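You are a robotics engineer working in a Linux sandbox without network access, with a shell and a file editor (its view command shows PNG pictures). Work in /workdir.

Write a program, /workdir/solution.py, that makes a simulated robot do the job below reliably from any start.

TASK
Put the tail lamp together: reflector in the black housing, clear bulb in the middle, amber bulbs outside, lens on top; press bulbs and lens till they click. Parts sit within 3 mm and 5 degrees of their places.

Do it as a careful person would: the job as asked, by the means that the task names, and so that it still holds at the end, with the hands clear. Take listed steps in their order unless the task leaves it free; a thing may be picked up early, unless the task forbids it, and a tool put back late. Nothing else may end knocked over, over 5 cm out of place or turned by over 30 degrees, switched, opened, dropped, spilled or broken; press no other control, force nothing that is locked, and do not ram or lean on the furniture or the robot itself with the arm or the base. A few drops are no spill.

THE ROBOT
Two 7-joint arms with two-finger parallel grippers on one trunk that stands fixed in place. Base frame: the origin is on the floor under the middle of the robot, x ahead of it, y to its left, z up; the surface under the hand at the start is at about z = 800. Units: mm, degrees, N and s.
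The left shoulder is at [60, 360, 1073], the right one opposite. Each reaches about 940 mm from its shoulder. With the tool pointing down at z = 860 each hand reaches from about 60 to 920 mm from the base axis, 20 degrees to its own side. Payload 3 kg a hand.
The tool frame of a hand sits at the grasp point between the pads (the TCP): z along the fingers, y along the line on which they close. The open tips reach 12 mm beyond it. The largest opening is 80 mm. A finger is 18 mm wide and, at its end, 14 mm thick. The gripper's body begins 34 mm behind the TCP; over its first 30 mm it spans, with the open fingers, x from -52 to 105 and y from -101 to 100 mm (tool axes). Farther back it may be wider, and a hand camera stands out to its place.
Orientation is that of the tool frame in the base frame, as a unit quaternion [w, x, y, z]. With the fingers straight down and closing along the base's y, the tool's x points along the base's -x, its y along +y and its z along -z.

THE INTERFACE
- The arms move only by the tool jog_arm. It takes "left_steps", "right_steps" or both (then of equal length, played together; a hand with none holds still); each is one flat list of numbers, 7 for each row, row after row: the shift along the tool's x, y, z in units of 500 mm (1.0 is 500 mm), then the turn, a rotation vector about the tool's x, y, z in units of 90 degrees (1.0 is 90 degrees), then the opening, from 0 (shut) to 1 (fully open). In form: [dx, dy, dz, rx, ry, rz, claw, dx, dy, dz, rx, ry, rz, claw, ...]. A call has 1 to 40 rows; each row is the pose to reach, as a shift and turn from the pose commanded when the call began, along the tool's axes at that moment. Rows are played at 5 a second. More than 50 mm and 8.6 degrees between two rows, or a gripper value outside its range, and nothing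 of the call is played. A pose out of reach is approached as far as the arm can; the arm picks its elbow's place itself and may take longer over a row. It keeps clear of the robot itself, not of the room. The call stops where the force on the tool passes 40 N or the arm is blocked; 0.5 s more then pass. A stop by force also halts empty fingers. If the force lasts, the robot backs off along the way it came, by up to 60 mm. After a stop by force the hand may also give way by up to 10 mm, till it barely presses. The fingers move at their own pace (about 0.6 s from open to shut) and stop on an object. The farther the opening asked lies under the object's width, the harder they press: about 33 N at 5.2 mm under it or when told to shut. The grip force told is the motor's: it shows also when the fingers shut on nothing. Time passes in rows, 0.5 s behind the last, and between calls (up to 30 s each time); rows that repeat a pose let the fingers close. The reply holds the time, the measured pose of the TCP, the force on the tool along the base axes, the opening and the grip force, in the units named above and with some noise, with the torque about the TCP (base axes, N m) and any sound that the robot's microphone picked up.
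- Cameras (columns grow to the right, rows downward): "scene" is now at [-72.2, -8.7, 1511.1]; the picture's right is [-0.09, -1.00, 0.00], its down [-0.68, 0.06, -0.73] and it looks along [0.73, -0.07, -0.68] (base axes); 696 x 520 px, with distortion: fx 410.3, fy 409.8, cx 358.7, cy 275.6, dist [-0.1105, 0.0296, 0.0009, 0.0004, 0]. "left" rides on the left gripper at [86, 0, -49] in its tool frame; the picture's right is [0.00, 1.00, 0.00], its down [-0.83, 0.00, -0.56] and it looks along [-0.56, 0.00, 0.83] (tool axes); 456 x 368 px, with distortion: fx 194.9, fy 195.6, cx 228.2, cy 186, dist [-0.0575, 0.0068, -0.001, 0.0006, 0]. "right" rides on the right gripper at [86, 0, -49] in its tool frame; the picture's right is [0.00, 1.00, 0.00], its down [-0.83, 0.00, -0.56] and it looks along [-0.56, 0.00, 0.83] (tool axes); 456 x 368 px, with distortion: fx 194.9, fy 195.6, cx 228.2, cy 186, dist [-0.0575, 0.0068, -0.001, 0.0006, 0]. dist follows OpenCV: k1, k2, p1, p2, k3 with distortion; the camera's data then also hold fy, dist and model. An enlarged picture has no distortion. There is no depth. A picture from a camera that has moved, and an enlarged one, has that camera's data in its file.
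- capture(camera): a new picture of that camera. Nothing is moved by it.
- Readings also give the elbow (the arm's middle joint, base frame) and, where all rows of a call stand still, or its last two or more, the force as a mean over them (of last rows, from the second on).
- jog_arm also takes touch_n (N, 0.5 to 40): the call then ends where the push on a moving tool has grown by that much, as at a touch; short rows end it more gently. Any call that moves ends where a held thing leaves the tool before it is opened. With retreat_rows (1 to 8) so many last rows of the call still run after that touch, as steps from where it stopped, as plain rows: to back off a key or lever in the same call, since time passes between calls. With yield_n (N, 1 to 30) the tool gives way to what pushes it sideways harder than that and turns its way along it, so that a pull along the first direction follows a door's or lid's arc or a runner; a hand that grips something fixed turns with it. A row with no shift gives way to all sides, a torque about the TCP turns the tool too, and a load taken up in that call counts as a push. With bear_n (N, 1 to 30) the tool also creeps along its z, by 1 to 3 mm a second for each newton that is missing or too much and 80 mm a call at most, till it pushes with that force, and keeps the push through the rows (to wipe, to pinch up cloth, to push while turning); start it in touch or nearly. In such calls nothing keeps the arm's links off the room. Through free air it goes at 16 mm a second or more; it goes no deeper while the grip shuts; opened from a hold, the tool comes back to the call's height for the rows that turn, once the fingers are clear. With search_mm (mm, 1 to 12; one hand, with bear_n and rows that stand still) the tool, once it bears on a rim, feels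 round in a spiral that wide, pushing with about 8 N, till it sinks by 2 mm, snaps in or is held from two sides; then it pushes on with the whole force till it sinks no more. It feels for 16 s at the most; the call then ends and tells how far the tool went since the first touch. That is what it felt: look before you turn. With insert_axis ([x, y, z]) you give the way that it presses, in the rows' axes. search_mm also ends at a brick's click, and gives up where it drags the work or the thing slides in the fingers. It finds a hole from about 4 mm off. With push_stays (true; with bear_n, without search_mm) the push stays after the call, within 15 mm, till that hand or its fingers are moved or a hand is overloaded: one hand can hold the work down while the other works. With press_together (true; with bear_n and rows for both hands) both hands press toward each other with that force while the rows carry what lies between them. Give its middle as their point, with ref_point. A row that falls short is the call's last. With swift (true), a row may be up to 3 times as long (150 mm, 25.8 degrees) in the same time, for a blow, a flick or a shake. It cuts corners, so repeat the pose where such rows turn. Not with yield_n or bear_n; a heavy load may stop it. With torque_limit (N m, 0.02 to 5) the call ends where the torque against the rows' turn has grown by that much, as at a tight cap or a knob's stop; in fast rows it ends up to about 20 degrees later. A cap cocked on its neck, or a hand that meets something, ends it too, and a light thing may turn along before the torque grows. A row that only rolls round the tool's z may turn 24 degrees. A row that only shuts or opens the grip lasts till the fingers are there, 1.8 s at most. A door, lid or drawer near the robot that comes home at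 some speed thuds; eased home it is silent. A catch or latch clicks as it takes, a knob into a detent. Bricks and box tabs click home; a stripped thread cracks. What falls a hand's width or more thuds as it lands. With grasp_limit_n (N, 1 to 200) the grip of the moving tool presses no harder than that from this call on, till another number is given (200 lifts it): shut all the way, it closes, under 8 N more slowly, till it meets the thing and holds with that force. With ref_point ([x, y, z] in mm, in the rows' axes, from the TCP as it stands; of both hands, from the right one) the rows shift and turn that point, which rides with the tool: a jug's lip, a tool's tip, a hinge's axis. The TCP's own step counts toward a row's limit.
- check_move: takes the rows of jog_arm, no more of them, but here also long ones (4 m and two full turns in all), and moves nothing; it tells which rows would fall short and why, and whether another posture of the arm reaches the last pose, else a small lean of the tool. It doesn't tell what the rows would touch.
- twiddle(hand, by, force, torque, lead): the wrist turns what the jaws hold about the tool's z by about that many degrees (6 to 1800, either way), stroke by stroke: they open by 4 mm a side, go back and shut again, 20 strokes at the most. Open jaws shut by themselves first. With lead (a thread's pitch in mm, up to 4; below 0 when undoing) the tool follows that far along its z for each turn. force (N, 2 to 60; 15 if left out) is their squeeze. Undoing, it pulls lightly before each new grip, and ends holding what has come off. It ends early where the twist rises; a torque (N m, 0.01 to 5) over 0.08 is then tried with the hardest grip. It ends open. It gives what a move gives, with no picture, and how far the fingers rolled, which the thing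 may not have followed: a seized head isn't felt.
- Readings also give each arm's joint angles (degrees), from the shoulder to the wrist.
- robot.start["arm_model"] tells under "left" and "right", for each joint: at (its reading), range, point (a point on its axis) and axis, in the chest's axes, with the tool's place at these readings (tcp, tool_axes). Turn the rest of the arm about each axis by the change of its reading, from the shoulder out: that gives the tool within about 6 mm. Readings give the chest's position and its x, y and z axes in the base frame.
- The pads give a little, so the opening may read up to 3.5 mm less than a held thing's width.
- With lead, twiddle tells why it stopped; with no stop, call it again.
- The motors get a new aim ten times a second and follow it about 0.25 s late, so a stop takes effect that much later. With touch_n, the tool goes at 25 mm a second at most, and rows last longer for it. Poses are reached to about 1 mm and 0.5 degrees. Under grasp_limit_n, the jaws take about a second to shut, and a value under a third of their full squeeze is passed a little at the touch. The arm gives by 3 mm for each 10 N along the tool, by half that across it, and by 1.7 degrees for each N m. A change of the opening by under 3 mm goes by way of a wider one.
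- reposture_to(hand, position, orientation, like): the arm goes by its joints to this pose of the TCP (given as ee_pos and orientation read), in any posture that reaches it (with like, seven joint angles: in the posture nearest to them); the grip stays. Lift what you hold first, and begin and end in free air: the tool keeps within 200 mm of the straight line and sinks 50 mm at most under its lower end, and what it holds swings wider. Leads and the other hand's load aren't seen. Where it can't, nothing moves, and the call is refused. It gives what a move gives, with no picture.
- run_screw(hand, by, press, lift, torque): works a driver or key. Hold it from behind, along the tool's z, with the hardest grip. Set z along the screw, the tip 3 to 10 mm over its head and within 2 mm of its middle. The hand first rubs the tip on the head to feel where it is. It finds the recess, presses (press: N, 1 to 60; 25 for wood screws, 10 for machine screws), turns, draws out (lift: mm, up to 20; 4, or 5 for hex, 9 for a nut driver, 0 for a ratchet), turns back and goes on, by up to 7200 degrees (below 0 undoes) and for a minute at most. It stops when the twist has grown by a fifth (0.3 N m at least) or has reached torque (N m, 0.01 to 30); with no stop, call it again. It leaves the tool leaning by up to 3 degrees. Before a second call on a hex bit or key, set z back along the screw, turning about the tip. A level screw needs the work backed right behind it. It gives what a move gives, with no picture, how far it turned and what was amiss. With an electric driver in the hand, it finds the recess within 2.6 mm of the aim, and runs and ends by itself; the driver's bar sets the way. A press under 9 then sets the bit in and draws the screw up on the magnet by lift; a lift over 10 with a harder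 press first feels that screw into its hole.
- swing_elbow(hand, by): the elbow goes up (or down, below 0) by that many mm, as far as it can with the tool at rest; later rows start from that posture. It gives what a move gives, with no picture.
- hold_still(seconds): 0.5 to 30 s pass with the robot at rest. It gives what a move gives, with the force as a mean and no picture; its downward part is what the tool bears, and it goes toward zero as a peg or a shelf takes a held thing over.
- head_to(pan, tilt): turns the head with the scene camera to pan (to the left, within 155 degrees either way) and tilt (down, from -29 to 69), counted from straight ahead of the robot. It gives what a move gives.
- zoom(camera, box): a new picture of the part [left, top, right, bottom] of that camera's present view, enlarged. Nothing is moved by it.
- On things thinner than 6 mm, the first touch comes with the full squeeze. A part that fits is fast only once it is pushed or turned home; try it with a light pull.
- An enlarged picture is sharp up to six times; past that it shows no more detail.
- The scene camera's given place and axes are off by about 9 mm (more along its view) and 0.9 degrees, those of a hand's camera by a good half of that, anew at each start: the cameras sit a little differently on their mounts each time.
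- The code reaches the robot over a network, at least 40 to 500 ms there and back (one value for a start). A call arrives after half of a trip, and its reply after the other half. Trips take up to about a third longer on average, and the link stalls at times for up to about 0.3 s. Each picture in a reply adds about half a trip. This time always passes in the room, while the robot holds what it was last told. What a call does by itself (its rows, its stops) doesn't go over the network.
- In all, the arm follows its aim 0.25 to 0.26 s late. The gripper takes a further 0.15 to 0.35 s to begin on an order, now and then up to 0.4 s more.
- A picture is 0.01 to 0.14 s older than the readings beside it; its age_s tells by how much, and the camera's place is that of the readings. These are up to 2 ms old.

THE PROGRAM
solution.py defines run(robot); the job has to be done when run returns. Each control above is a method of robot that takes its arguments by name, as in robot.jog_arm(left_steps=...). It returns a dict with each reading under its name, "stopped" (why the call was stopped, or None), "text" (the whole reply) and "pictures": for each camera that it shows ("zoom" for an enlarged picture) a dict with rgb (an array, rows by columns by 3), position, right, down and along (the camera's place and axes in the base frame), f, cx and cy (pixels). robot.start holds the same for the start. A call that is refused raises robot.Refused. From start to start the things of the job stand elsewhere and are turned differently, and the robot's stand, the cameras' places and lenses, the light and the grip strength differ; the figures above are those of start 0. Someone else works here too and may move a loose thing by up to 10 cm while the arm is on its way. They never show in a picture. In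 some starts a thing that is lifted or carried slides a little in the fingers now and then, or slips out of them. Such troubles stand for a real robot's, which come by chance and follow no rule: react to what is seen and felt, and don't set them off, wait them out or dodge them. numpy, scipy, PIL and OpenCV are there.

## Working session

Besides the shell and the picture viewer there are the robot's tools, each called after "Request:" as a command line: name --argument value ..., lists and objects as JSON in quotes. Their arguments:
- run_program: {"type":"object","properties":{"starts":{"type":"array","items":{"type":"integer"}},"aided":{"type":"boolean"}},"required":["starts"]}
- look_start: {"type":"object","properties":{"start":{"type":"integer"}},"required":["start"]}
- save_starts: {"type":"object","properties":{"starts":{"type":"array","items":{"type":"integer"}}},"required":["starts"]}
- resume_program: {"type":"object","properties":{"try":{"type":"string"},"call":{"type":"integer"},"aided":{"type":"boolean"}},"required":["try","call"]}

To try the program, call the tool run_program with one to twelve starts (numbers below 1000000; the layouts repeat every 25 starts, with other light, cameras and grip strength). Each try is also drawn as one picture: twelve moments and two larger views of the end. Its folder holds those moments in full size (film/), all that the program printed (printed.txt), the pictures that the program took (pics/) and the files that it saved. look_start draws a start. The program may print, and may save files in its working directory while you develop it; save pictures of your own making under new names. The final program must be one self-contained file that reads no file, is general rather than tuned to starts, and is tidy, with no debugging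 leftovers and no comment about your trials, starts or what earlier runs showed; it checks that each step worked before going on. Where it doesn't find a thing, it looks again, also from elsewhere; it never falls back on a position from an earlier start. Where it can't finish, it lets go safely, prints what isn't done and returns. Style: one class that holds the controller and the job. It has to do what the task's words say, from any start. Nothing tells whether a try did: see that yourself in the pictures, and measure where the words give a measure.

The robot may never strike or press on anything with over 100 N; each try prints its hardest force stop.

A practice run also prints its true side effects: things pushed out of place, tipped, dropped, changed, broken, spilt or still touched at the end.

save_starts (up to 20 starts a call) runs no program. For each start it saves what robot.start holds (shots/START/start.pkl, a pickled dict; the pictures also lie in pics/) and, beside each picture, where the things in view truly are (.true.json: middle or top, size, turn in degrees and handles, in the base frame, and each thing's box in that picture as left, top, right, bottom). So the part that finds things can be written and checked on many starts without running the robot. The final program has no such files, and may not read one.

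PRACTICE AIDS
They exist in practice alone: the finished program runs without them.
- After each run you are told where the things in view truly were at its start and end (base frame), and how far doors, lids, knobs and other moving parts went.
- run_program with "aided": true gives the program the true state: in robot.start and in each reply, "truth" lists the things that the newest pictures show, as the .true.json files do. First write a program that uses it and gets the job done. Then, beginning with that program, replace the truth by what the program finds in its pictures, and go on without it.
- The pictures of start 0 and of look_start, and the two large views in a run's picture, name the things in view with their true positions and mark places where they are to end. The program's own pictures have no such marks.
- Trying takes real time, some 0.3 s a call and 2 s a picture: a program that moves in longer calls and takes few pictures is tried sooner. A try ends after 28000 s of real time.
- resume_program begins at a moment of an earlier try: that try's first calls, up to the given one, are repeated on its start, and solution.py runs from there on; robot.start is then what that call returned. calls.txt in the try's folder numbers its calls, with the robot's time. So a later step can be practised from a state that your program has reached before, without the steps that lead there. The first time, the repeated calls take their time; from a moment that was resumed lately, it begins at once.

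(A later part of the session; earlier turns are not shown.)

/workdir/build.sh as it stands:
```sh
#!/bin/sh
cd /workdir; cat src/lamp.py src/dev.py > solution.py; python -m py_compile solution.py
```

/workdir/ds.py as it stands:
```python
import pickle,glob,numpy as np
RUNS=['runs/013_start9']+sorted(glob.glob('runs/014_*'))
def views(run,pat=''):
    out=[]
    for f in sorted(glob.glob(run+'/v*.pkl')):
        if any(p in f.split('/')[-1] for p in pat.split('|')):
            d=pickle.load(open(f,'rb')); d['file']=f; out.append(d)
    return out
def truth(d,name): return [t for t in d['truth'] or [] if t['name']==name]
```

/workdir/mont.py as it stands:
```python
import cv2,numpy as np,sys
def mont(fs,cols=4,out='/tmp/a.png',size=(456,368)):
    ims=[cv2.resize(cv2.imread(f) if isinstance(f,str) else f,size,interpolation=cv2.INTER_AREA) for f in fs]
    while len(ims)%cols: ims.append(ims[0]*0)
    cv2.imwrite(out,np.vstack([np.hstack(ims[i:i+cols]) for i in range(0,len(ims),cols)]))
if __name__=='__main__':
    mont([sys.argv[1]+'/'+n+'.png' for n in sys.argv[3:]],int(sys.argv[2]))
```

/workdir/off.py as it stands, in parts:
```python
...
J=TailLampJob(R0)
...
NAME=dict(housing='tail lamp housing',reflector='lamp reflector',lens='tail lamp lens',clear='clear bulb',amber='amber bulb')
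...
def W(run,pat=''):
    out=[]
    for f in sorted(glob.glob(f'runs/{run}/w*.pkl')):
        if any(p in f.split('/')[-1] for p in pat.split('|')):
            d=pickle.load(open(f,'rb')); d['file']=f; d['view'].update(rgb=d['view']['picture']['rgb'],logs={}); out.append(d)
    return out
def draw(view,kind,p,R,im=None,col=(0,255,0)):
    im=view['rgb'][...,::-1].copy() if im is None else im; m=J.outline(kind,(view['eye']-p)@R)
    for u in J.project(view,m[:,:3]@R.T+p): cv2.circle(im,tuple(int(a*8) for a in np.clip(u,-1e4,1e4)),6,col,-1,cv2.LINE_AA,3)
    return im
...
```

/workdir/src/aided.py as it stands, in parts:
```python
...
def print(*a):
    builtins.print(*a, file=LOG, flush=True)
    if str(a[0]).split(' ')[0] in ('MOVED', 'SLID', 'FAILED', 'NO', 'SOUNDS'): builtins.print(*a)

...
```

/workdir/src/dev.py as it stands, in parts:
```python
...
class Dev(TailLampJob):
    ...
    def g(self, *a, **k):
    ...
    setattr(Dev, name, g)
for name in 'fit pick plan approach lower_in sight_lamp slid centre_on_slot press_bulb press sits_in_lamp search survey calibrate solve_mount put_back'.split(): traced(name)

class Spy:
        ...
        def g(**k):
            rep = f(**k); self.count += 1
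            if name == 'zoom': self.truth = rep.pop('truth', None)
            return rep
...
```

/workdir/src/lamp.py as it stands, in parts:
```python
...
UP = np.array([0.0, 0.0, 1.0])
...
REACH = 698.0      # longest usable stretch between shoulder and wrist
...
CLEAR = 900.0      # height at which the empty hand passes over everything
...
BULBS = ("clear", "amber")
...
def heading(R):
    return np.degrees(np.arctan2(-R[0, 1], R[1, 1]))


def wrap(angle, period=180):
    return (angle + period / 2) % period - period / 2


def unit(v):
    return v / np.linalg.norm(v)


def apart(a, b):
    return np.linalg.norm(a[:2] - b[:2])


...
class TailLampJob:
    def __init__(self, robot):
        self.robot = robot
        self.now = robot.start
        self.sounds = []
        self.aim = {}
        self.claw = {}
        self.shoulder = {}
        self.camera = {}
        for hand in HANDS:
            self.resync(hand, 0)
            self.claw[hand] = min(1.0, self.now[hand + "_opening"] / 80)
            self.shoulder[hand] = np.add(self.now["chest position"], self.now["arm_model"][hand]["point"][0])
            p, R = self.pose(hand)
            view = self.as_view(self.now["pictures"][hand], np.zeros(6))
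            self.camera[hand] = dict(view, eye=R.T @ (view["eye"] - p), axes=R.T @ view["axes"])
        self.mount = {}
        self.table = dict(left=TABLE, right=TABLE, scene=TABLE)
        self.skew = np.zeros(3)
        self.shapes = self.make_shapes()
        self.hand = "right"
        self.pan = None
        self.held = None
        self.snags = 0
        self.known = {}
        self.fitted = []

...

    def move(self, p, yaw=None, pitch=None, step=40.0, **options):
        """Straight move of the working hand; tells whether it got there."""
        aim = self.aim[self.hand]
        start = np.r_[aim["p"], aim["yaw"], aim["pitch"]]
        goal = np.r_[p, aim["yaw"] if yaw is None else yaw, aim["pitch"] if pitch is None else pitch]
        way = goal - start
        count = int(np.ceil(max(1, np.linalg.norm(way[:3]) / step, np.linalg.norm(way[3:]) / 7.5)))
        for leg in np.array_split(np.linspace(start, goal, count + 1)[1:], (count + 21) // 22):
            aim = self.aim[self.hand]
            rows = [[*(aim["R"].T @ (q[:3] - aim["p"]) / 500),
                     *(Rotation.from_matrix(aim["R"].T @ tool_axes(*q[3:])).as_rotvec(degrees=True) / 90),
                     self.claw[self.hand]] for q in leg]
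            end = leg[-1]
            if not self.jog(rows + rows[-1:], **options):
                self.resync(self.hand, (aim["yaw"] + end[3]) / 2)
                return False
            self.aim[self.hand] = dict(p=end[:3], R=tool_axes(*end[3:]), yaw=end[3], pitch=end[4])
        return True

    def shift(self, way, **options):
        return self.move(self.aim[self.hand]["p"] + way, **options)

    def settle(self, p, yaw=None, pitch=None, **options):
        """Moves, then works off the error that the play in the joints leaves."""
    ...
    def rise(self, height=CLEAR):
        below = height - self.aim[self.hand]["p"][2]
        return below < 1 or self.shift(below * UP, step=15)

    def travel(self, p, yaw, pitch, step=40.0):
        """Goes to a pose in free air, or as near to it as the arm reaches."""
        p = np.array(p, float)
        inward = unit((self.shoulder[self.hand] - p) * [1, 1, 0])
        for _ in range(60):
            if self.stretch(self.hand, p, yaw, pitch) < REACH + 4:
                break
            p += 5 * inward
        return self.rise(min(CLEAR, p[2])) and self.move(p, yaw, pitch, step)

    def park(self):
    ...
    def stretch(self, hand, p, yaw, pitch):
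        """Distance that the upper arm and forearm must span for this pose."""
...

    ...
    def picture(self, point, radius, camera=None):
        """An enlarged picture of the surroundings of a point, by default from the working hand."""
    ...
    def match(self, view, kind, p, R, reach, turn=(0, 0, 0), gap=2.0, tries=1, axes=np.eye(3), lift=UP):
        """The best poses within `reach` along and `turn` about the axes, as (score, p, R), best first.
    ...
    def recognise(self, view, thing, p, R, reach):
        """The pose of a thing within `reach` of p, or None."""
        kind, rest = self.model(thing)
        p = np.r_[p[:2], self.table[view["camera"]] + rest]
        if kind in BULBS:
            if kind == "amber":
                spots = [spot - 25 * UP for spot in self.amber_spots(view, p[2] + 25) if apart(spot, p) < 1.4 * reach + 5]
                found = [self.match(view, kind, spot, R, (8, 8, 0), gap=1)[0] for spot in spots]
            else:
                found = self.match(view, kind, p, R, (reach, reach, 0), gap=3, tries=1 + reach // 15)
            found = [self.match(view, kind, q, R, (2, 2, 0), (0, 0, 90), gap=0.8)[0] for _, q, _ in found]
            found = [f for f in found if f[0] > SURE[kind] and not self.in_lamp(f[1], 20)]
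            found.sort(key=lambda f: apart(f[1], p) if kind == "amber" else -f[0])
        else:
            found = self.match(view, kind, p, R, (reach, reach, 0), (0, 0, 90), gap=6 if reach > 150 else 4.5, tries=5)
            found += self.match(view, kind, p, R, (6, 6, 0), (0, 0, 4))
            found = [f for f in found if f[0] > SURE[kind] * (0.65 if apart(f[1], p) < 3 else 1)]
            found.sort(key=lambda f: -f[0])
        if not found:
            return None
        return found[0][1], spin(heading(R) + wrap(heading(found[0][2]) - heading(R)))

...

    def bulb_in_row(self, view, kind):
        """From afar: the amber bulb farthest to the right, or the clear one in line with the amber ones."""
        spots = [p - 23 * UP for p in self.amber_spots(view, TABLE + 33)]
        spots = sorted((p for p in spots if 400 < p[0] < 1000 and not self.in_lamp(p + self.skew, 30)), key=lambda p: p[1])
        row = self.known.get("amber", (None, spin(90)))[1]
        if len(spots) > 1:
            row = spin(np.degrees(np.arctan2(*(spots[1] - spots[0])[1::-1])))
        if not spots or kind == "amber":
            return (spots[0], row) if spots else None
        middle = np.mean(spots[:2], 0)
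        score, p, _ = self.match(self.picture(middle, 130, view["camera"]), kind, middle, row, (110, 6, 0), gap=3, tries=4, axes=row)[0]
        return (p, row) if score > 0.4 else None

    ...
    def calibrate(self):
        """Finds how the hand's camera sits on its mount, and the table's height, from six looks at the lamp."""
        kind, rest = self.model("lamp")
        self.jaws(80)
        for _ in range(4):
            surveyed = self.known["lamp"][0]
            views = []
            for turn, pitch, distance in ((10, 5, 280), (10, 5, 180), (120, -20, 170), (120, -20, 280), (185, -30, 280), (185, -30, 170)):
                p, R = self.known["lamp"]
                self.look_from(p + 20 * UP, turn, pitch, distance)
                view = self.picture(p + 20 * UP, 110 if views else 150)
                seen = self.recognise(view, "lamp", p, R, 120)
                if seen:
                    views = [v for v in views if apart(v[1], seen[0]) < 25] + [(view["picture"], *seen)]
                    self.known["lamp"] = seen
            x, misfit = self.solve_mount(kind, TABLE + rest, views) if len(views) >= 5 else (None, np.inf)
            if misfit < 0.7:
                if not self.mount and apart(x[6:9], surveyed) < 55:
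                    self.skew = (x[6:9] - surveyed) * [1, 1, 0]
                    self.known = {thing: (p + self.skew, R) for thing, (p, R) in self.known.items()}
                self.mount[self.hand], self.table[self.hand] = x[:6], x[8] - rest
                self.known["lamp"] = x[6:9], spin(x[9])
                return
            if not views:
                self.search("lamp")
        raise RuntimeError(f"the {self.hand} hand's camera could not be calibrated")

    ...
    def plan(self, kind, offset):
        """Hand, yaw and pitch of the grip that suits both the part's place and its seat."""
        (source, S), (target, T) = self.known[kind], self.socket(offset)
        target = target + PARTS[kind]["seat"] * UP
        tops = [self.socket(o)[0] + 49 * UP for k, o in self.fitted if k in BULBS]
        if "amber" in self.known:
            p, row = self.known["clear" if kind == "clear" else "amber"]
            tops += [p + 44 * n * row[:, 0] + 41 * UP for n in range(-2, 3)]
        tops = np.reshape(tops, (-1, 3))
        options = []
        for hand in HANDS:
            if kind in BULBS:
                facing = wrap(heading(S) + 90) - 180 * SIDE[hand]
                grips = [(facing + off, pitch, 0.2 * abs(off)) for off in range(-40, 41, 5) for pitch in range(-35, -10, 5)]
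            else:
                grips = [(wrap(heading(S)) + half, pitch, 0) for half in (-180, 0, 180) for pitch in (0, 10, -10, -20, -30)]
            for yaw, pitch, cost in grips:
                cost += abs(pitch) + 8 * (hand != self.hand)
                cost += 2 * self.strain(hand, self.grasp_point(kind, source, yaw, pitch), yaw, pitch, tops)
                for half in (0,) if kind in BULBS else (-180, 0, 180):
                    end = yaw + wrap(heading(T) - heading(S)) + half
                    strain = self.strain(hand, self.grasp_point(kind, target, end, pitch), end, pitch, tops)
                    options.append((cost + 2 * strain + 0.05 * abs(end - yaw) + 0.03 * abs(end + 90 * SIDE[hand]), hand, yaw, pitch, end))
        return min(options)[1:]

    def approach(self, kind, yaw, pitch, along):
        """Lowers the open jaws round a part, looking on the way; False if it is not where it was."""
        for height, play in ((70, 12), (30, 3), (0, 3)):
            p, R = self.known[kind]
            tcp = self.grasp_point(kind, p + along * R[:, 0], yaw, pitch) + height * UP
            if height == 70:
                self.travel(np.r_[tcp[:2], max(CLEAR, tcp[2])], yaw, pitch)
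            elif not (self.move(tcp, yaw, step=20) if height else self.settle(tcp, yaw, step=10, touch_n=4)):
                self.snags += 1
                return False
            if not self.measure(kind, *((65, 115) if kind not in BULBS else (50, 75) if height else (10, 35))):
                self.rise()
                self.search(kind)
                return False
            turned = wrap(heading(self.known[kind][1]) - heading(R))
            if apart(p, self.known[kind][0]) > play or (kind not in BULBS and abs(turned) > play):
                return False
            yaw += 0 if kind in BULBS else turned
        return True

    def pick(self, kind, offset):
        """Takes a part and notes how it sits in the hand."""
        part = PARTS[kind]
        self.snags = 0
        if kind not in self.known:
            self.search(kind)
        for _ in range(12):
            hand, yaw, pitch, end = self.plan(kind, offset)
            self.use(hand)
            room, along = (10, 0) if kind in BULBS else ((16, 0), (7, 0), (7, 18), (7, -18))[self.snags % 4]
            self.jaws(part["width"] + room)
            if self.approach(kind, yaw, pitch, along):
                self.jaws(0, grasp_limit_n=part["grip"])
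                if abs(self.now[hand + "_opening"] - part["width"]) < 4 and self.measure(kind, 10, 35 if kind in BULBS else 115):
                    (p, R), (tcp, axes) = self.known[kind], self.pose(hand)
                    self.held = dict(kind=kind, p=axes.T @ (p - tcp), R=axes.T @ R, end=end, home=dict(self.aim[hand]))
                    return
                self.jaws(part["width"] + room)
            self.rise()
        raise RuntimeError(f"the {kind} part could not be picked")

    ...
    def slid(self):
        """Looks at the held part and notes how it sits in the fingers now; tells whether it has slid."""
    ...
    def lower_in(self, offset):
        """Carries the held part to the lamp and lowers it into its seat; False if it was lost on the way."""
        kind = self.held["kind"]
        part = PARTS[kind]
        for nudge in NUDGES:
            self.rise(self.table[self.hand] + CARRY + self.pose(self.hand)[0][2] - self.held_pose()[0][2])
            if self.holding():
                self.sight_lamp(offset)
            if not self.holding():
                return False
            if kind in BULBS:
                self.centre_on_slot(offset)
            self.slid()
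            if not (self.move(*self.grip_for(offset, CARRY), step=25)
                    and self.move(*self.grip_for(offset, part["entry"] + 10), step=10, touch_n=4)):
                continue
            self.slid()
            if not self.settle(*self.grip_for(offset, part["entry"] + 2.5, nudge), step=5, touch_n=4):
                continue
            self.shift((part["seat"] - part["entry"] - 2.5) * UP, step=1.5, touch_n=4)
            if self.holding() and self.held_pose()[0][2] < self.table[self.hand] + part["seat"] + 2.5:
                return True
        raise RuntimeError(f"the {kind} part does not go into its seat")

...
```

```bash
cd /workdir && python - <<'EOF'
import cv2,numpy as np
a=cv2.imread('runs/016_start108/film/09_203s.png'); print(a.shape)
from off import *
D=W('016_start108','approach:amber')
ims=[a]+[d['view']['rgb'][...,::-1] for d in D[3:7]]
mont(ims,3,size=(600,450),out='/tmp/a.png')
EOF
python -c "
import cv2;a=cv2.imread('/workdir/shots/8/pics/000_scene.png');print(a.shape);cv2.imwrite('/tmp/b.png',cv2.resize(a[180:360,160:440],None,fx=4,fy=4,interpolation=cv2.INTER_CUBIC))"
```

```text
(400, 640, 3)
(520, 696, 3)
```

View /tmp/a.png

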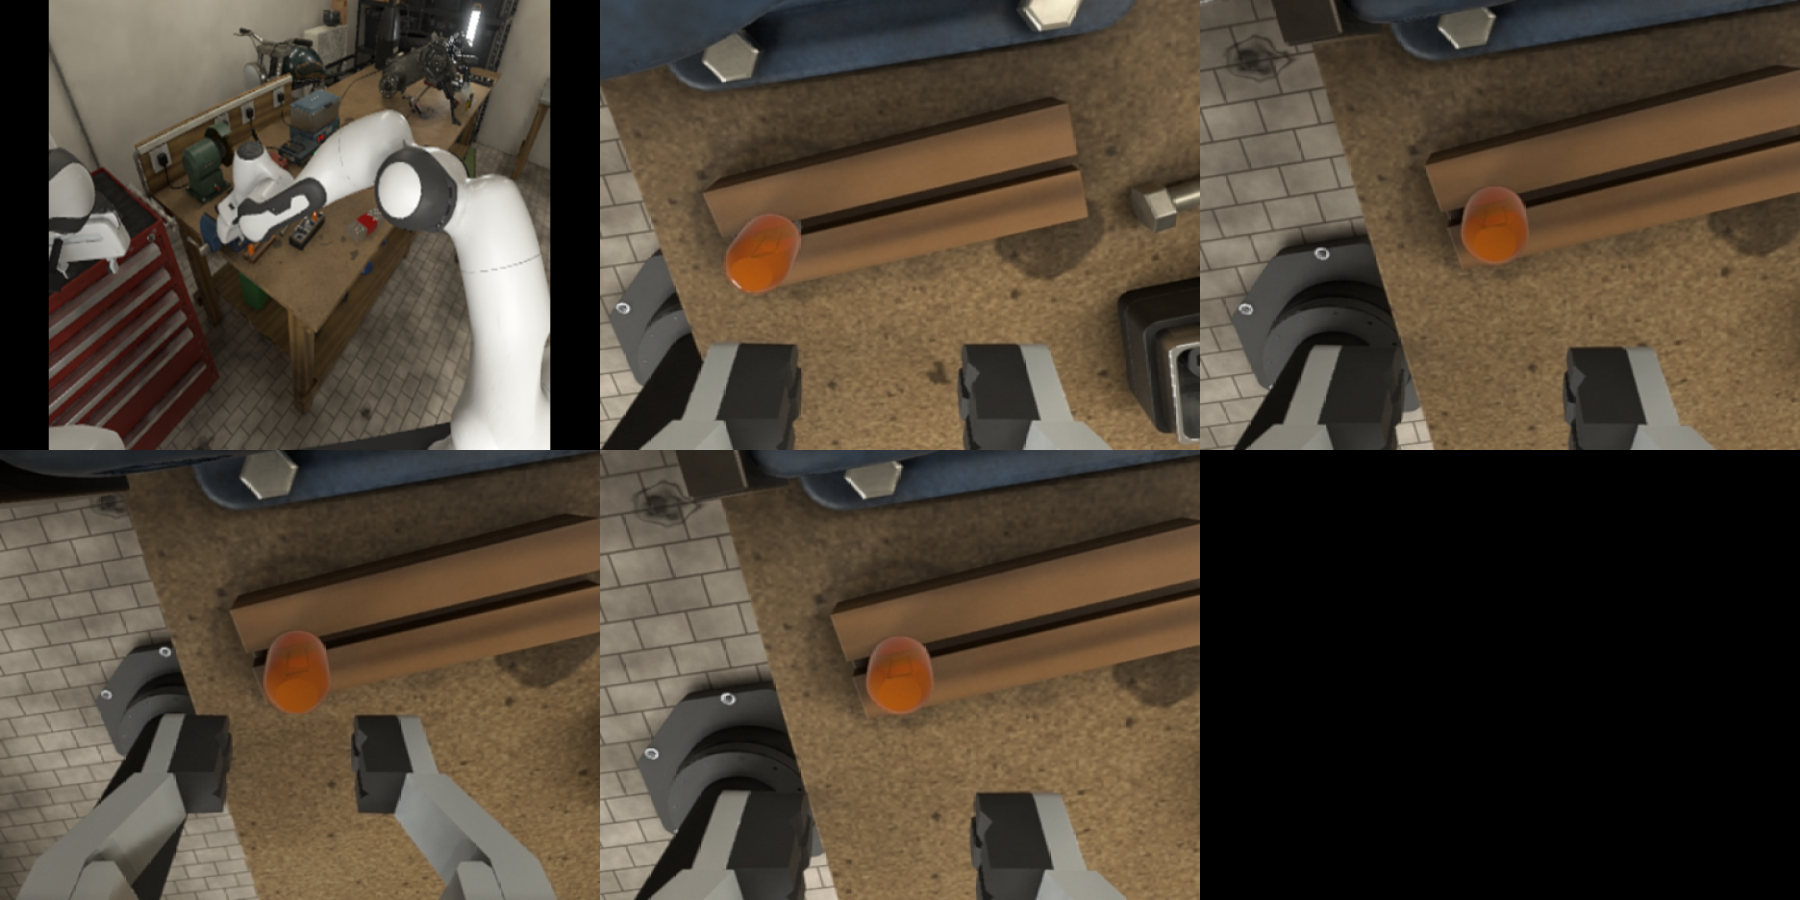

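View /tmp/b.png

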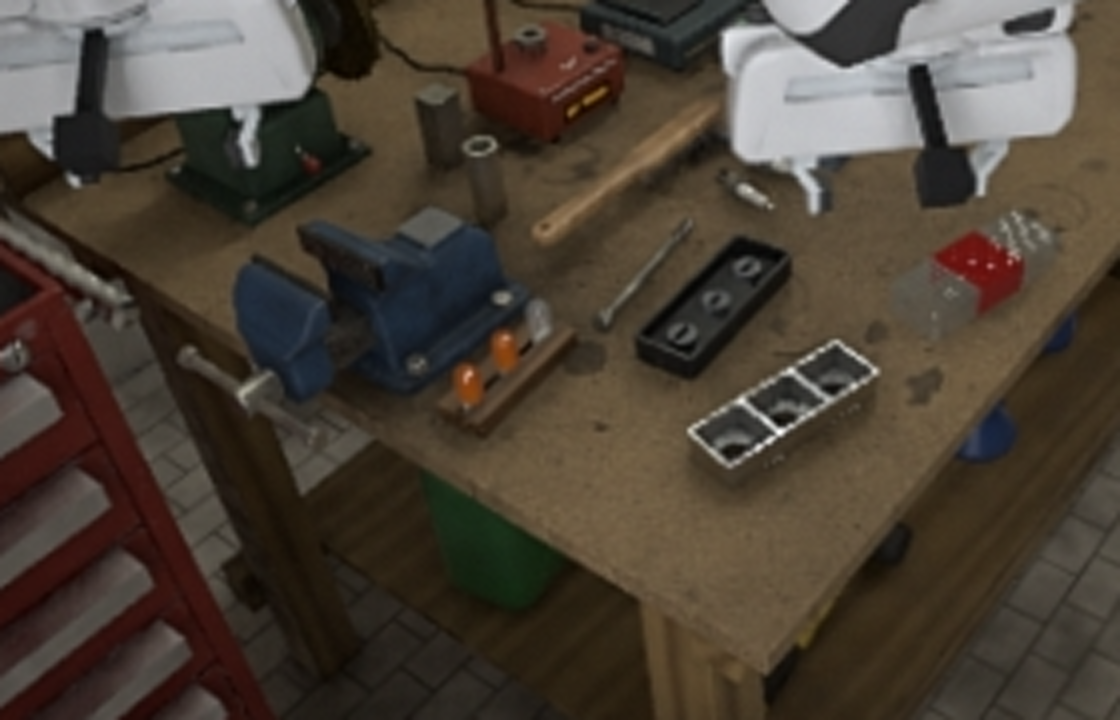

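```bash
cd /workdir && awk '/> fit \(lens/{f=1} f' runs/016_start105/log.txt | cut -c1-200; python - <<'EOF'
from off import *
D=W('016_start105')
for d in D[-9:]:
    print(d['file'][-34:], d['tool'][0], [(t['name'][-8:],t['centre'],t['yaw']) for t in d['truth'] if t['name'] in (NAME['lens'],NAME['housing'],NAME['reflector'])], d['known']['lamp'][0])
ims=[]
for d in D[-9:]:
    v=d['view']; im=draw(v,'reflector',*d['known']['lamp'])
    if d['held']:
        p,R=d['tool']; im=draw(v,'lens',p+R@d['held']['p'],R@d['held']['R'],im,(255,0,0))
    ims.append(im)
mont(ims,3,size=(600,484),out='/tmp/a.png')
EOF
```

```text
> fit (lens 0)
> pick (lens 0)
> plan (lens 0)
< plan (right 77.77 0 92.94)
    300.2 r  [740.3, -159.2, 899.6] F [-0.8, -0.4, 0.5] M [0.0, 0.01, 0.0] op 74.3 0.0 q47 98.8 -134.9   
> approach (lens 77.77 0 0)
    304.2 r  [658.1, -407.4, 897.8] F [0.4, 0.3, 0.7] M [0.02, -0.01, 0.02] op 74.3 0.1 q47 116.2 -83.5   
    pic 51 pick:lens_approach:lens
      match lens (65, 65, 0) (0.59 [ 659.98 -407.33  800.28] yaw77.8) tilt0.0 [0.1]
      match lens (6, 6, 0) (0.59 [ 659.94 -407.4   800.28] yaw77.8) tilt0.0 []
    307.1 r  [658.5, -406.9, 856.9] F [-0.2, -0.2, 0.4] M [0.01, -0.02, -0.04] op 74.3 0.0 q47 116.4 -83.2   
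    pic 52 pick:lens_approach:lens
      match lens (65, 65, 0) (0.57 [ 659.61 -407.73  800.28] yaw77.5) tilt0.0 [0.17]
      match lens (6, 6, 0) (0.57 [ 659.64 -407.7   800.28] yaw77.6) tilt0.0 []
    310.8 r {'touch_n': 4} [658.9, -407.0, 827.9] F [0.4, -0.2, -0.7] M [0.01, -0.01, 0.0] op 74.3 0.1 q47 116.0 -83.3   
    312.2 r {'touch_n': 4} [659.6, -407.9, 826.3] F [0.4, 0.0, 0.4] M [-0.01, -0.01, -0.06] op 74.3 0.1 q47 115.8 -84.3   
    pic 53 pick:lens_approach:lens
      match lens (65, 65, 0) (0.51 [ 660.01 -407.53  800.28] yaw77.5) tilt0.0 [0.17]
      match lens (6, 6, 0) (0.51 [ 660.01 -407.47  800.28] yaw77.5) tilt0.0 []
< approach True
    315.3 r {'grasp_limit_n': 20} [659.6, -407.8, 826.3] F [0.6, -0.2, 1.2] M [-0.01, 0.01, 0.03] op 57.8 20.3 q47 115.8 -84.3   
    pic 54 fit:lens_pick:lens
      match lens (10, 10, 0) (0.50 [ 660.52 -407.64  800.28] yaw77.4) tilt0.0 [0.08, 0.08]
      match lens (6, 6, 0) (0.50 [ 660.46 -407.62  800.28] yaw77.4) tilt0.0 []
   held [-0.29 -0.81 26.02] yaw77.4 77.62499999999999
> lower_in (0)
    318.4 r  [658.9, -408.4, 891.0] F [0.1, -0.3, -0.8] M [0.0, 0.01, 0.01] op 57.8 20.3 q47 116.2 -83.7   
> sight_lamp (0)
    319.8 r  [659.2, -408.6, 899.7] F [0.1, 0.2, -0.8] M [0.0, 0.01, -0.02] op 57.8 20.3 q47 116.0 -83.6   
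    322.6 r  [621.5, -217.4, 930.4] F [-0.6, 0.2, -0.5] M [0.01, -0.01, -0.02] op 57.8 20.1 q47 120.1 -77.6   
    pic 55 lower_in_sight_lamp
      match reflector (135, 135, 0) (0.63 [ 748.71 -209.2   808.28] yaw93.0) tilt0.0 [0.13, 0.12]
      match reflector (6, 6, 0) (0.63 [ 748.67 -209.25  808.28] yaw93.0) tilt0.0 []
> slid ()
    pic 56 lower_in_slid
      match lens (1, 2, 0) (0.43 [ 622.04 -217.29  904.38] yaw92.7) tilt0.1 []
      match lens (12, 2, 10) (0.43 [ 621.96 -217.13  904.23] yaw93.0) tilt0.1 []
< slid False
    327.7 r  [745.7, -209.6, 890.9] F [-0.6, 0.2, -0.1] M [0.01, -0.03, 0.01] op 57.7 20.7 q47 89.6 -78.9   
    329.6 r {'touch_n': 4} [746.7, -207.9, 869.8] F [0.2, -0.7, -0.7] M [0.01, 0.01, -0.01] op 57.7 19.8 q47 89.3 -78.7   
> slid ()
    pic 57 lower_in_slid
      match lens (1, 2, 0) (0.22 [ 746.45 -208.41  843.78] yaw92.7) tilt0.1 []
      match lens (12, 2, 10) (0.42 [ 747.09 -207.8   842.31] yaw92.9) tilt0.2 []
< slid True
   held [-0.04 -0.43 27.49] yaw92.9
    332.1 r {'touch_n': 4} [747.2, -209.3, 863.4] F [0.4, -0.7, -1.1] M [0.0, 0.0, -0.01] op 57.7 20.3 q47 89.2 -78.7   
    333.4 r {'touch_n': 4} [747.9, -208.2, 864.8] F [-0.1, 0.4, -1.3] M [-0.08, -0.03, 0.05] op 57.7 19.7 q47 89.0 -78.3   
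    334.7 r {'touch_n': 4} [749.2, -209.2, 864.5] F [-0.6, 0.1, 0.0] M [0.08, -0.01, 0.02] op 57.7 19.8 q47 88.7 -78.4   
    336.2 r {'touch_n': 4} [748.6, -209.6, 865.1] F [0.5, 0.4, -1.3] M [-0.06, 0.03, 0.02] op 57.7 20.2 q47 89.2 -79.2   
    337.6 r {'touch_n': 4} [748.5, -209.7, 864.7] F [-1.5, -0.9, -1.0] M [0.0, -0.01, 0.04] op 57.7 20.1 q47 88.9 -78.5   
    340.8 r {'touch_n': 4} [748.5, -210.0, 853.5] F [0.4, 0.7, -0.2] M [0.03, -0.01, 0.02] op 57.7 20.2 q47 88.9 -78.5 stopped in row 10 (right hand): the forc  
< lower_in True
> press ()
    342.4 r  [748.7, -210.3, 852.4] F [-0.4, -2.8, 2.8] M [0.14, 0.03, 0.0] op 57.7 19.7 q47 88.9 -78.6  snap 
    343.9 r  [748.6, -210.4, 851.1] F [0.0, 0.7, 0.2] M [-0.03, 0.0, 0.01] op 71.6 0.0 q47 88.9 -78.6   
> sits_in_lamp (lens 24)
    345.9 r  [748.8, -209.4, 911.7] F [-0.2, 0.1, 0.3] M [-0.01, -0.01, 0.0] op 71.6 0.0 q47 88.3 -78.6   
    pic 58 fit:lens_sits_in_lamp:lens
      match lens (8, 8, 8) (0.62 [ 752.33 -210.41  824.96] yaw93.6) tilt0.2 []
< sits_in_lamp True
    348.4 r  [748.4, -210.1, 930.2] F [0.1, -0.3, -0.1] M [0.01, 0.03, -0.01] op 71.6 0.0 q47 87.9 -78.7   
    352.2 r  [380.5, -399.6, 1086.6] F [-0.7, 0.6, -0.5] M [-0.02, -0.01, -0.04] op 71.6 0.0 q47 154.5 -5.4   
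t105/w050_fit:amber_press_bulb.pkl [ 744.  -160.4  880.6] [(' housing', [748.0, -210.0, 812.0], -87.0), ('eflector', [748.0, -209.0, 821.0], 93.0), ('amp lens', [659.0, -407.0, 815.0], -103.0)] [ 749.12 -210.6   808.28]
5/w051_pick:lens_approach:lens.pkl [ 658.1 -407.4  897.8] [(' housing', [748.0, -210.0, 812.0], -87.0), ('eflector', [748.0, -209.0, 821.0], 93.0), ('amp lens', [659.0, -407.0, 815.0], -103.0)] [ 749.05 -210.08  808.28]
5/w052_pick:lens_approach:lens.pkl [ 658.5 -406.9  856.9] [(' housing', [748.0, -210.0, 812.0], -87.0), ('eflector', [748.0, -209.0, 821.0], 93.0), ('amp lens', [659.0, -407.0, 815.0], -103.0)] [ 749.05 -210.08  808.28]
5/w053_pick:lens_approach:lens.pkl [ 659.6 -407.9  826.3] [(' housing', [748.0, -210.0, 812.0], -87.0), ('eflector', [748.0, -209.0, 821.0], 93.0), ('amp lens', [659.0, -407.0, 815.0], -103.0)] [ 749.05 -210.08  808.28]
art105/w054_fit:lens_pick:lens.pkl [ 659.6 -407.8  826.3] [(' housing', [748.0, -210.0, 812.0], -87.0), ('eflector', [748.0, -209.0, 821.0], 93.0), ('amp lens', [660.0, -407.0, 816.0], -103.0)] [ 749.05 -210.08  808.28]
rt105/w055_lower_in_sight_lamp.pkl [ 621.5 -217.4  930.4] [(' housing', [748.0, -210.0, 812.0], -87.0), ('eflector', [748.0, -209.0, 821.0], 93.0), ('amp lens', [622.0, -217.0, 919.0], -87.0)] [ 749.05 -210.08  808.28]
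16_start105/w056_lower_in_slid.pkl [ 621.5 -217.4  930.4] [(' housing', [748.0, -210.0, 812.0], -87.0), ('eflector', [748.0, -209.0, 821.0], 93.0), ('amp lens', [622.0, -217.0, 919.0], -87.0)] [ 748.71 -209.2   808.28]
16_start105/w057_lower_in_slid.pkl [ 746.7 -207.9  869.8] [(' housing', [748.0, -210.0, 812.0], -87.0), ('eflector', [748.0, -209.0, 821.0], 93.0), ('amp lens', [747.0, -207.0, 857.0], -87.0)] [ 748.71 -209.2   808.28]
058_fit:lens_sits_in_lamp:lens.pkl [ 748.8 -209.4  911.7] [(' housing', [751.0, -210.0, 812.0], -87.0), ('eflector', [752.0, -209.0, 821.0], 93.0), ('amp lens', [751.0, -210.0, 840.0], -86.0)] [ 748.71 -209.2   808.28]
```

View /tmp/a.png

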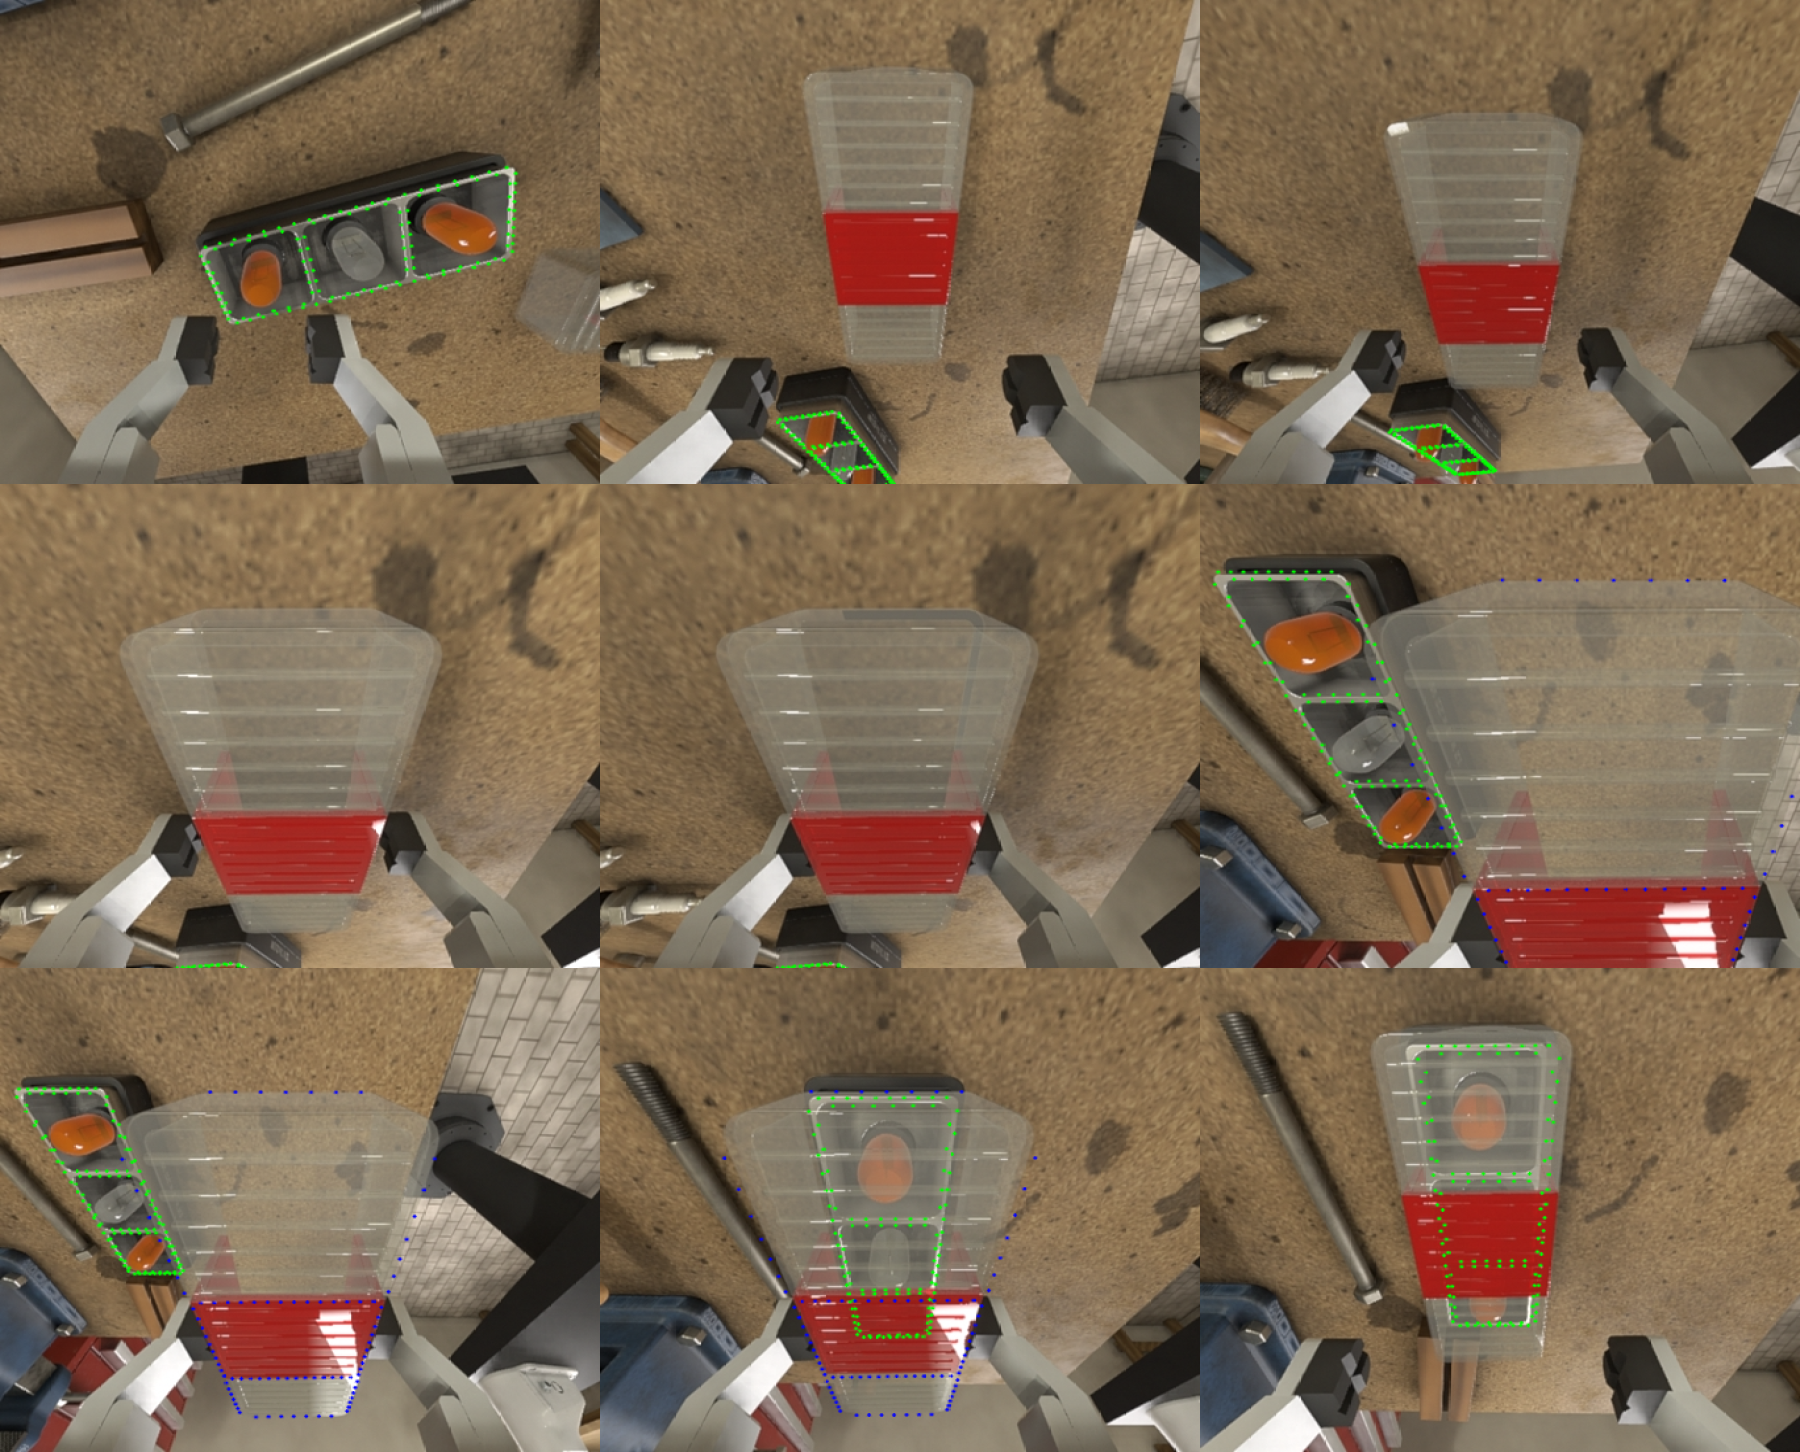

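```bash
cd /workdir && python - <<'EOF'
s=open('src/lamp.py').read()
def rep(a,b):
    global s
    assert s.count(a)==1,(s.count(a),a)
    s=s.replace(a,b)
rep('''    def move(self, p, yaw=None, pitch=None, step=40.0, **options):
        """Straight move of the working hand; tells whether it got there."""
        aim = self.aim[self.hand]
        start = np.r_[aim["p"], aim["yaw"], aim["pitch"]]
        goal = np.r_[p, aim["yaw"] if yaw is None else yaw, aim["pitch"] if pitch is None else pitch]
        way = goal - start
        count = int(np.ceil(max(1, np.linalg.norm(way[:3]) / step, np.linalg.norm(way[3:]) / 7.5)))
        for leg in np.array_split(np.linspace(start, goal, count + 1)[1:], (count + 21) // 22):
''','''    def aimed(self):
        aim = self.aim[self.hand]
        return np.r_[aim["p"], aim["yaw"], aim["pitch"]]

    def follow(self, path, step, **options):
        """Takes the working hand through poses (x, y, z, yaw, pitch); tells whether it got to the last."""
        path = np.vstack([self.aimed(), path])
        ways = np.diff(path, axis=0)
        lengths = np.maximum(np.linalg.norm(ways[:, :3], axis=1) / step, np.linalg.norm(ways[:, 3:], axis=1) / 7.5)
        marks = np.r_[0, np.cumsum(lengths)]
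        count = max(1, int(np.ceil(marks[-1])))
        poses = np.column_stack([np.interp(np.arange(1, count + 1) * marks[-1] / count, marks, column) for column in path.T])
        for leg in np.array_split(poses, (count + 21) // 22):
''')
rep('''    def shift(self, way, **options):
''','''    def move(self, p, yaw=None, pitch=None, step=40.0, **options):
        aim = self.aim[self.hand]
        return self.follow([np.r_[p, aim["yaw"] if yaw is None else yaw, aim["pitch"] if pitch is None else pitch]], step, **options)

    def shift(self, way, **options):
''')
rep('''        """Goes to a pose in free air, or as near to it as the arm reaches."""
        p = np.array(p, float)
        inward = unit((self.shoulder[self.hand] - p) * [1, 1, 0])
        for _ in range(60):
            if self.stretch(self.hand, p, yaw, pitch) < REACH + 4:
                break
            p += 5 * inward
        return self.rise(min(CLEAR, p[2])) and self.move(p, yaw, pitch, step)
''','''        """Goes to a pose in free air, drawing the arm in wherever it would be overstretched."""
        if not self.rise(min(CLEAR, p[2])):
            return False
        path = np.linspace(self.aimed(), np.r_[p, yaw, pitch], 25)[1:]
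        for pose in path:
            inward = unit((self.shoulder[self.hand] - pose[:3]) * [1, 1, 0])
            while self.stretch(self.hand, pose[:3], *pose[3:]) > REACH + 4:
                pose[:3] += 2 * inward
        return self.follow(path, step)
''')
rep('''            found = self.match(view, kind, p, R, (reach, reach, 0), (0, 0, 90), gap=6 if reach > 150 else 4.5, tries=5)
            found += self.match(view, kind, p, R, (6, 6, 0), (0, 0, 4))
''','''            depth = 0 if view["camera"] in (*self.mount, "scene") else 18
            found = self.match(view, kind, p, R, (reach, reach, depth), (0, 0, 90), gap=6 if reach > 150 else 4.5, tries=5,
                               lift=unit(view["eye"] - p))
            found += self.match(view, kind, p, R, (6, 6, 0), (0, 0, 4))
''')
rep('''        self.snags = 0
        self.known''','''        self.snags = []
        self.known''')
rep('''                grips = [(facing + off, pitch, 0.2 * abs(off)) for off in range(-40, 41, 5) for pitch in range(-35, -10, 5)]
            else:
                grips = [(wrap(heading(S)) + half, pitch, 0) for half in (-180, 0, 180) for pitch in (0, 10, -10, -20, -30)]
            for yaw, pitch, cost in grips:
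                cost += abs(pitch) + 8 * (hand != self.hand)
''','''                grips = [(facing + off, pitch, 0.2 * abs(off) + abs(pitch + 24)) for off in range(-40, 41, 5) for pitch in range(-35, -10, 5)]
            else:
                grips = [(wrap(heading(S)) + half, pitch, abs(pitch)) for half in (-180, 0, 180) for pitch in (0, 10, -10, -20, -30)]
            for yaw, pitch, cost in grips:
                cost += 8 * (hand != self.hand)
                cost += 15 * sum(np.exp(-(wrap(yaw - y, 360) / 20) ** 2 - ((pitch - t) / 6) ** 2) for y, t in self.snags)
''')
rep('''                self.snags += 1
''','''                self.snags.append((yaw, pitch))
''')
rep('''        self.snags = 0
        if kind not''','''        self.snags = []
        if kind not''')
rep('[self.snags % 4]','[len(self.snags) % 4]')
rep('''                continue
            self.slid()
            if not self.settle(''','''                continue
            if kind in BULBS and not self.in_place("lamp"):
                continue
            self.slid()
            if not self.settle(''')
rep('''    def bulb_in_row(self''','''    def in_place(self, thing):
        """Whether a thing is seen where it was last found."""
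        p, R = self.known[thing]
        seen = self.recognise(self.picture(p + 20 * UP, 115), thing, p, R, 10)
        return seen is not None and apart(seen[0], p) < 3

    def bulb_in_row(self''')
open('src/lamp.py','w').write(s)
EOF
cat > t9.py <<'EOF'
from off import *
J.fitted=[('reflector',0)]
for run in ('016_start0','016_start102'):
  for d in W(run,'amber_calibrate')[:9]:
    v=d['view']; p,R=d['known']['lamp']; p=np.r_[p[:2],808]
    t=time.time()
    f=J.match(v,'reflector',p,R,(120,120,18),(0,0,90),gap=4.5,tries=5,lift=unit(v['eye']-p))
    print(d['file'][-30:],[round(g[0],2) for g in f],f[0][1],round(time.time()-t,1))
EOF
python t9.py
```

```text
/w039_pick:amber_calibrate.pkl [0.66, 0.46, 0.45, 0.45, 0.3] [ 742.86 -121.68  819.11] 8.2
/w040_pick:amber_calibrate.pkl [0.65, 0.46, 0.3, 0.26, 0.1] [ 742.86 -121.53  817.69] 8.2
/w041_pick:amber_calibrate.pkl [0.61, 0.45, 0.31, 0.24, 0.14] [ 741.54 -121.65  818.1 ] 8.5
/w042_pick:amber_calibrate.pkl [0.61, 0.45, 0.41, 0.31, 0.14] [ 741.51 -121.31  817.37] 8.3
/w043_pick:amber_calibrate.pkl [0.59, 0.4, 0.4, 0.31, 0.14] [ 741.44 -121.22  818.13] 9.1
/w044_pick:amber_calibrate.pkl [0.6, 0.44, 0.39, 0.33, 0.31] [ 740.76 -120.99  816.57] 8.1
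/w046_pick:amber_calibrate.pkl [0.66, 0.66, 0.47, 0.46, 0.46] [ 742.66 -122.05  818.48] 8.0
/w047_pick:amber_calibrate.pkl [0.65, 0.46, 0.31, 0.3, 0.26] [ 742.8  -121.38  818.03] 8.1
/w048_pick:amber_calibrate.pkl [0.6, 0.44, 0.41, 0.32, 0.1] [ 741.91 -121.41  817.65] 8.6
/w042_pick:amber_calibrate.pkl [0.68, 0.68, 0.48, 0.46, 0.33] [ 752.58 -147.65  817.28] 8.4
/w043_pick:amber_calibrate.pkl [0.68, 0.47, 0.18, 0.12, 0.07] [ 751.09 -147.46  816.9 ] 8.8
/w044_pick:amber_calibrate.pkl [0.65, 0.65, 0.44, 0.44, 0.13] [ 752.26 -147.8   817.19] 8.6
/w045_pick:amber_calibrate.pkl [0.64, 0.43, 0.34, 0.29, 0.13] [ 752.21 -148.    817.48] 8.3
/w046_pick:amber_calibrate.pkl [0.63, 0.44, 0.44, 0.36, 0.13] [ 752.52 -147.92  817.16] 8.8
/w047_pick:amber_calibrate.pkl [0.62, 0.44, 0.33, 0.29, 0.13] [ 752.55 -148.07  817.32] 8.4
/w049_pick:amber_calibrate.pkl [0.68, 0.68, 0.48, 0.46, 0.34] [ 752.14 -147.43  817.29] 7.7
/w050_pick:amber_calibrate.pkl [0.68, 0.48, 0.17, 0.12, 0.12] [ 751.05 -147.56  817.12] 7.6
/w051_pick:amber_calibrate.pkl [0.64, 0.64, 0.43, 0.32, 0.13] [ 752.51 -147.82  817.58] 7.8
```

```bash
cd /workdir && sed -i 's/seen = self.recognise(view, "lamp", p, R, 120)/seen = self.recognise(view, "lamp", p, R, 30 if views else 120)/' src/lamp.py && sed -i "s/put_back'.split()/put_back in_place'.split()/" src/dev.py && ./build.sh
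```

```text
(no output)
```

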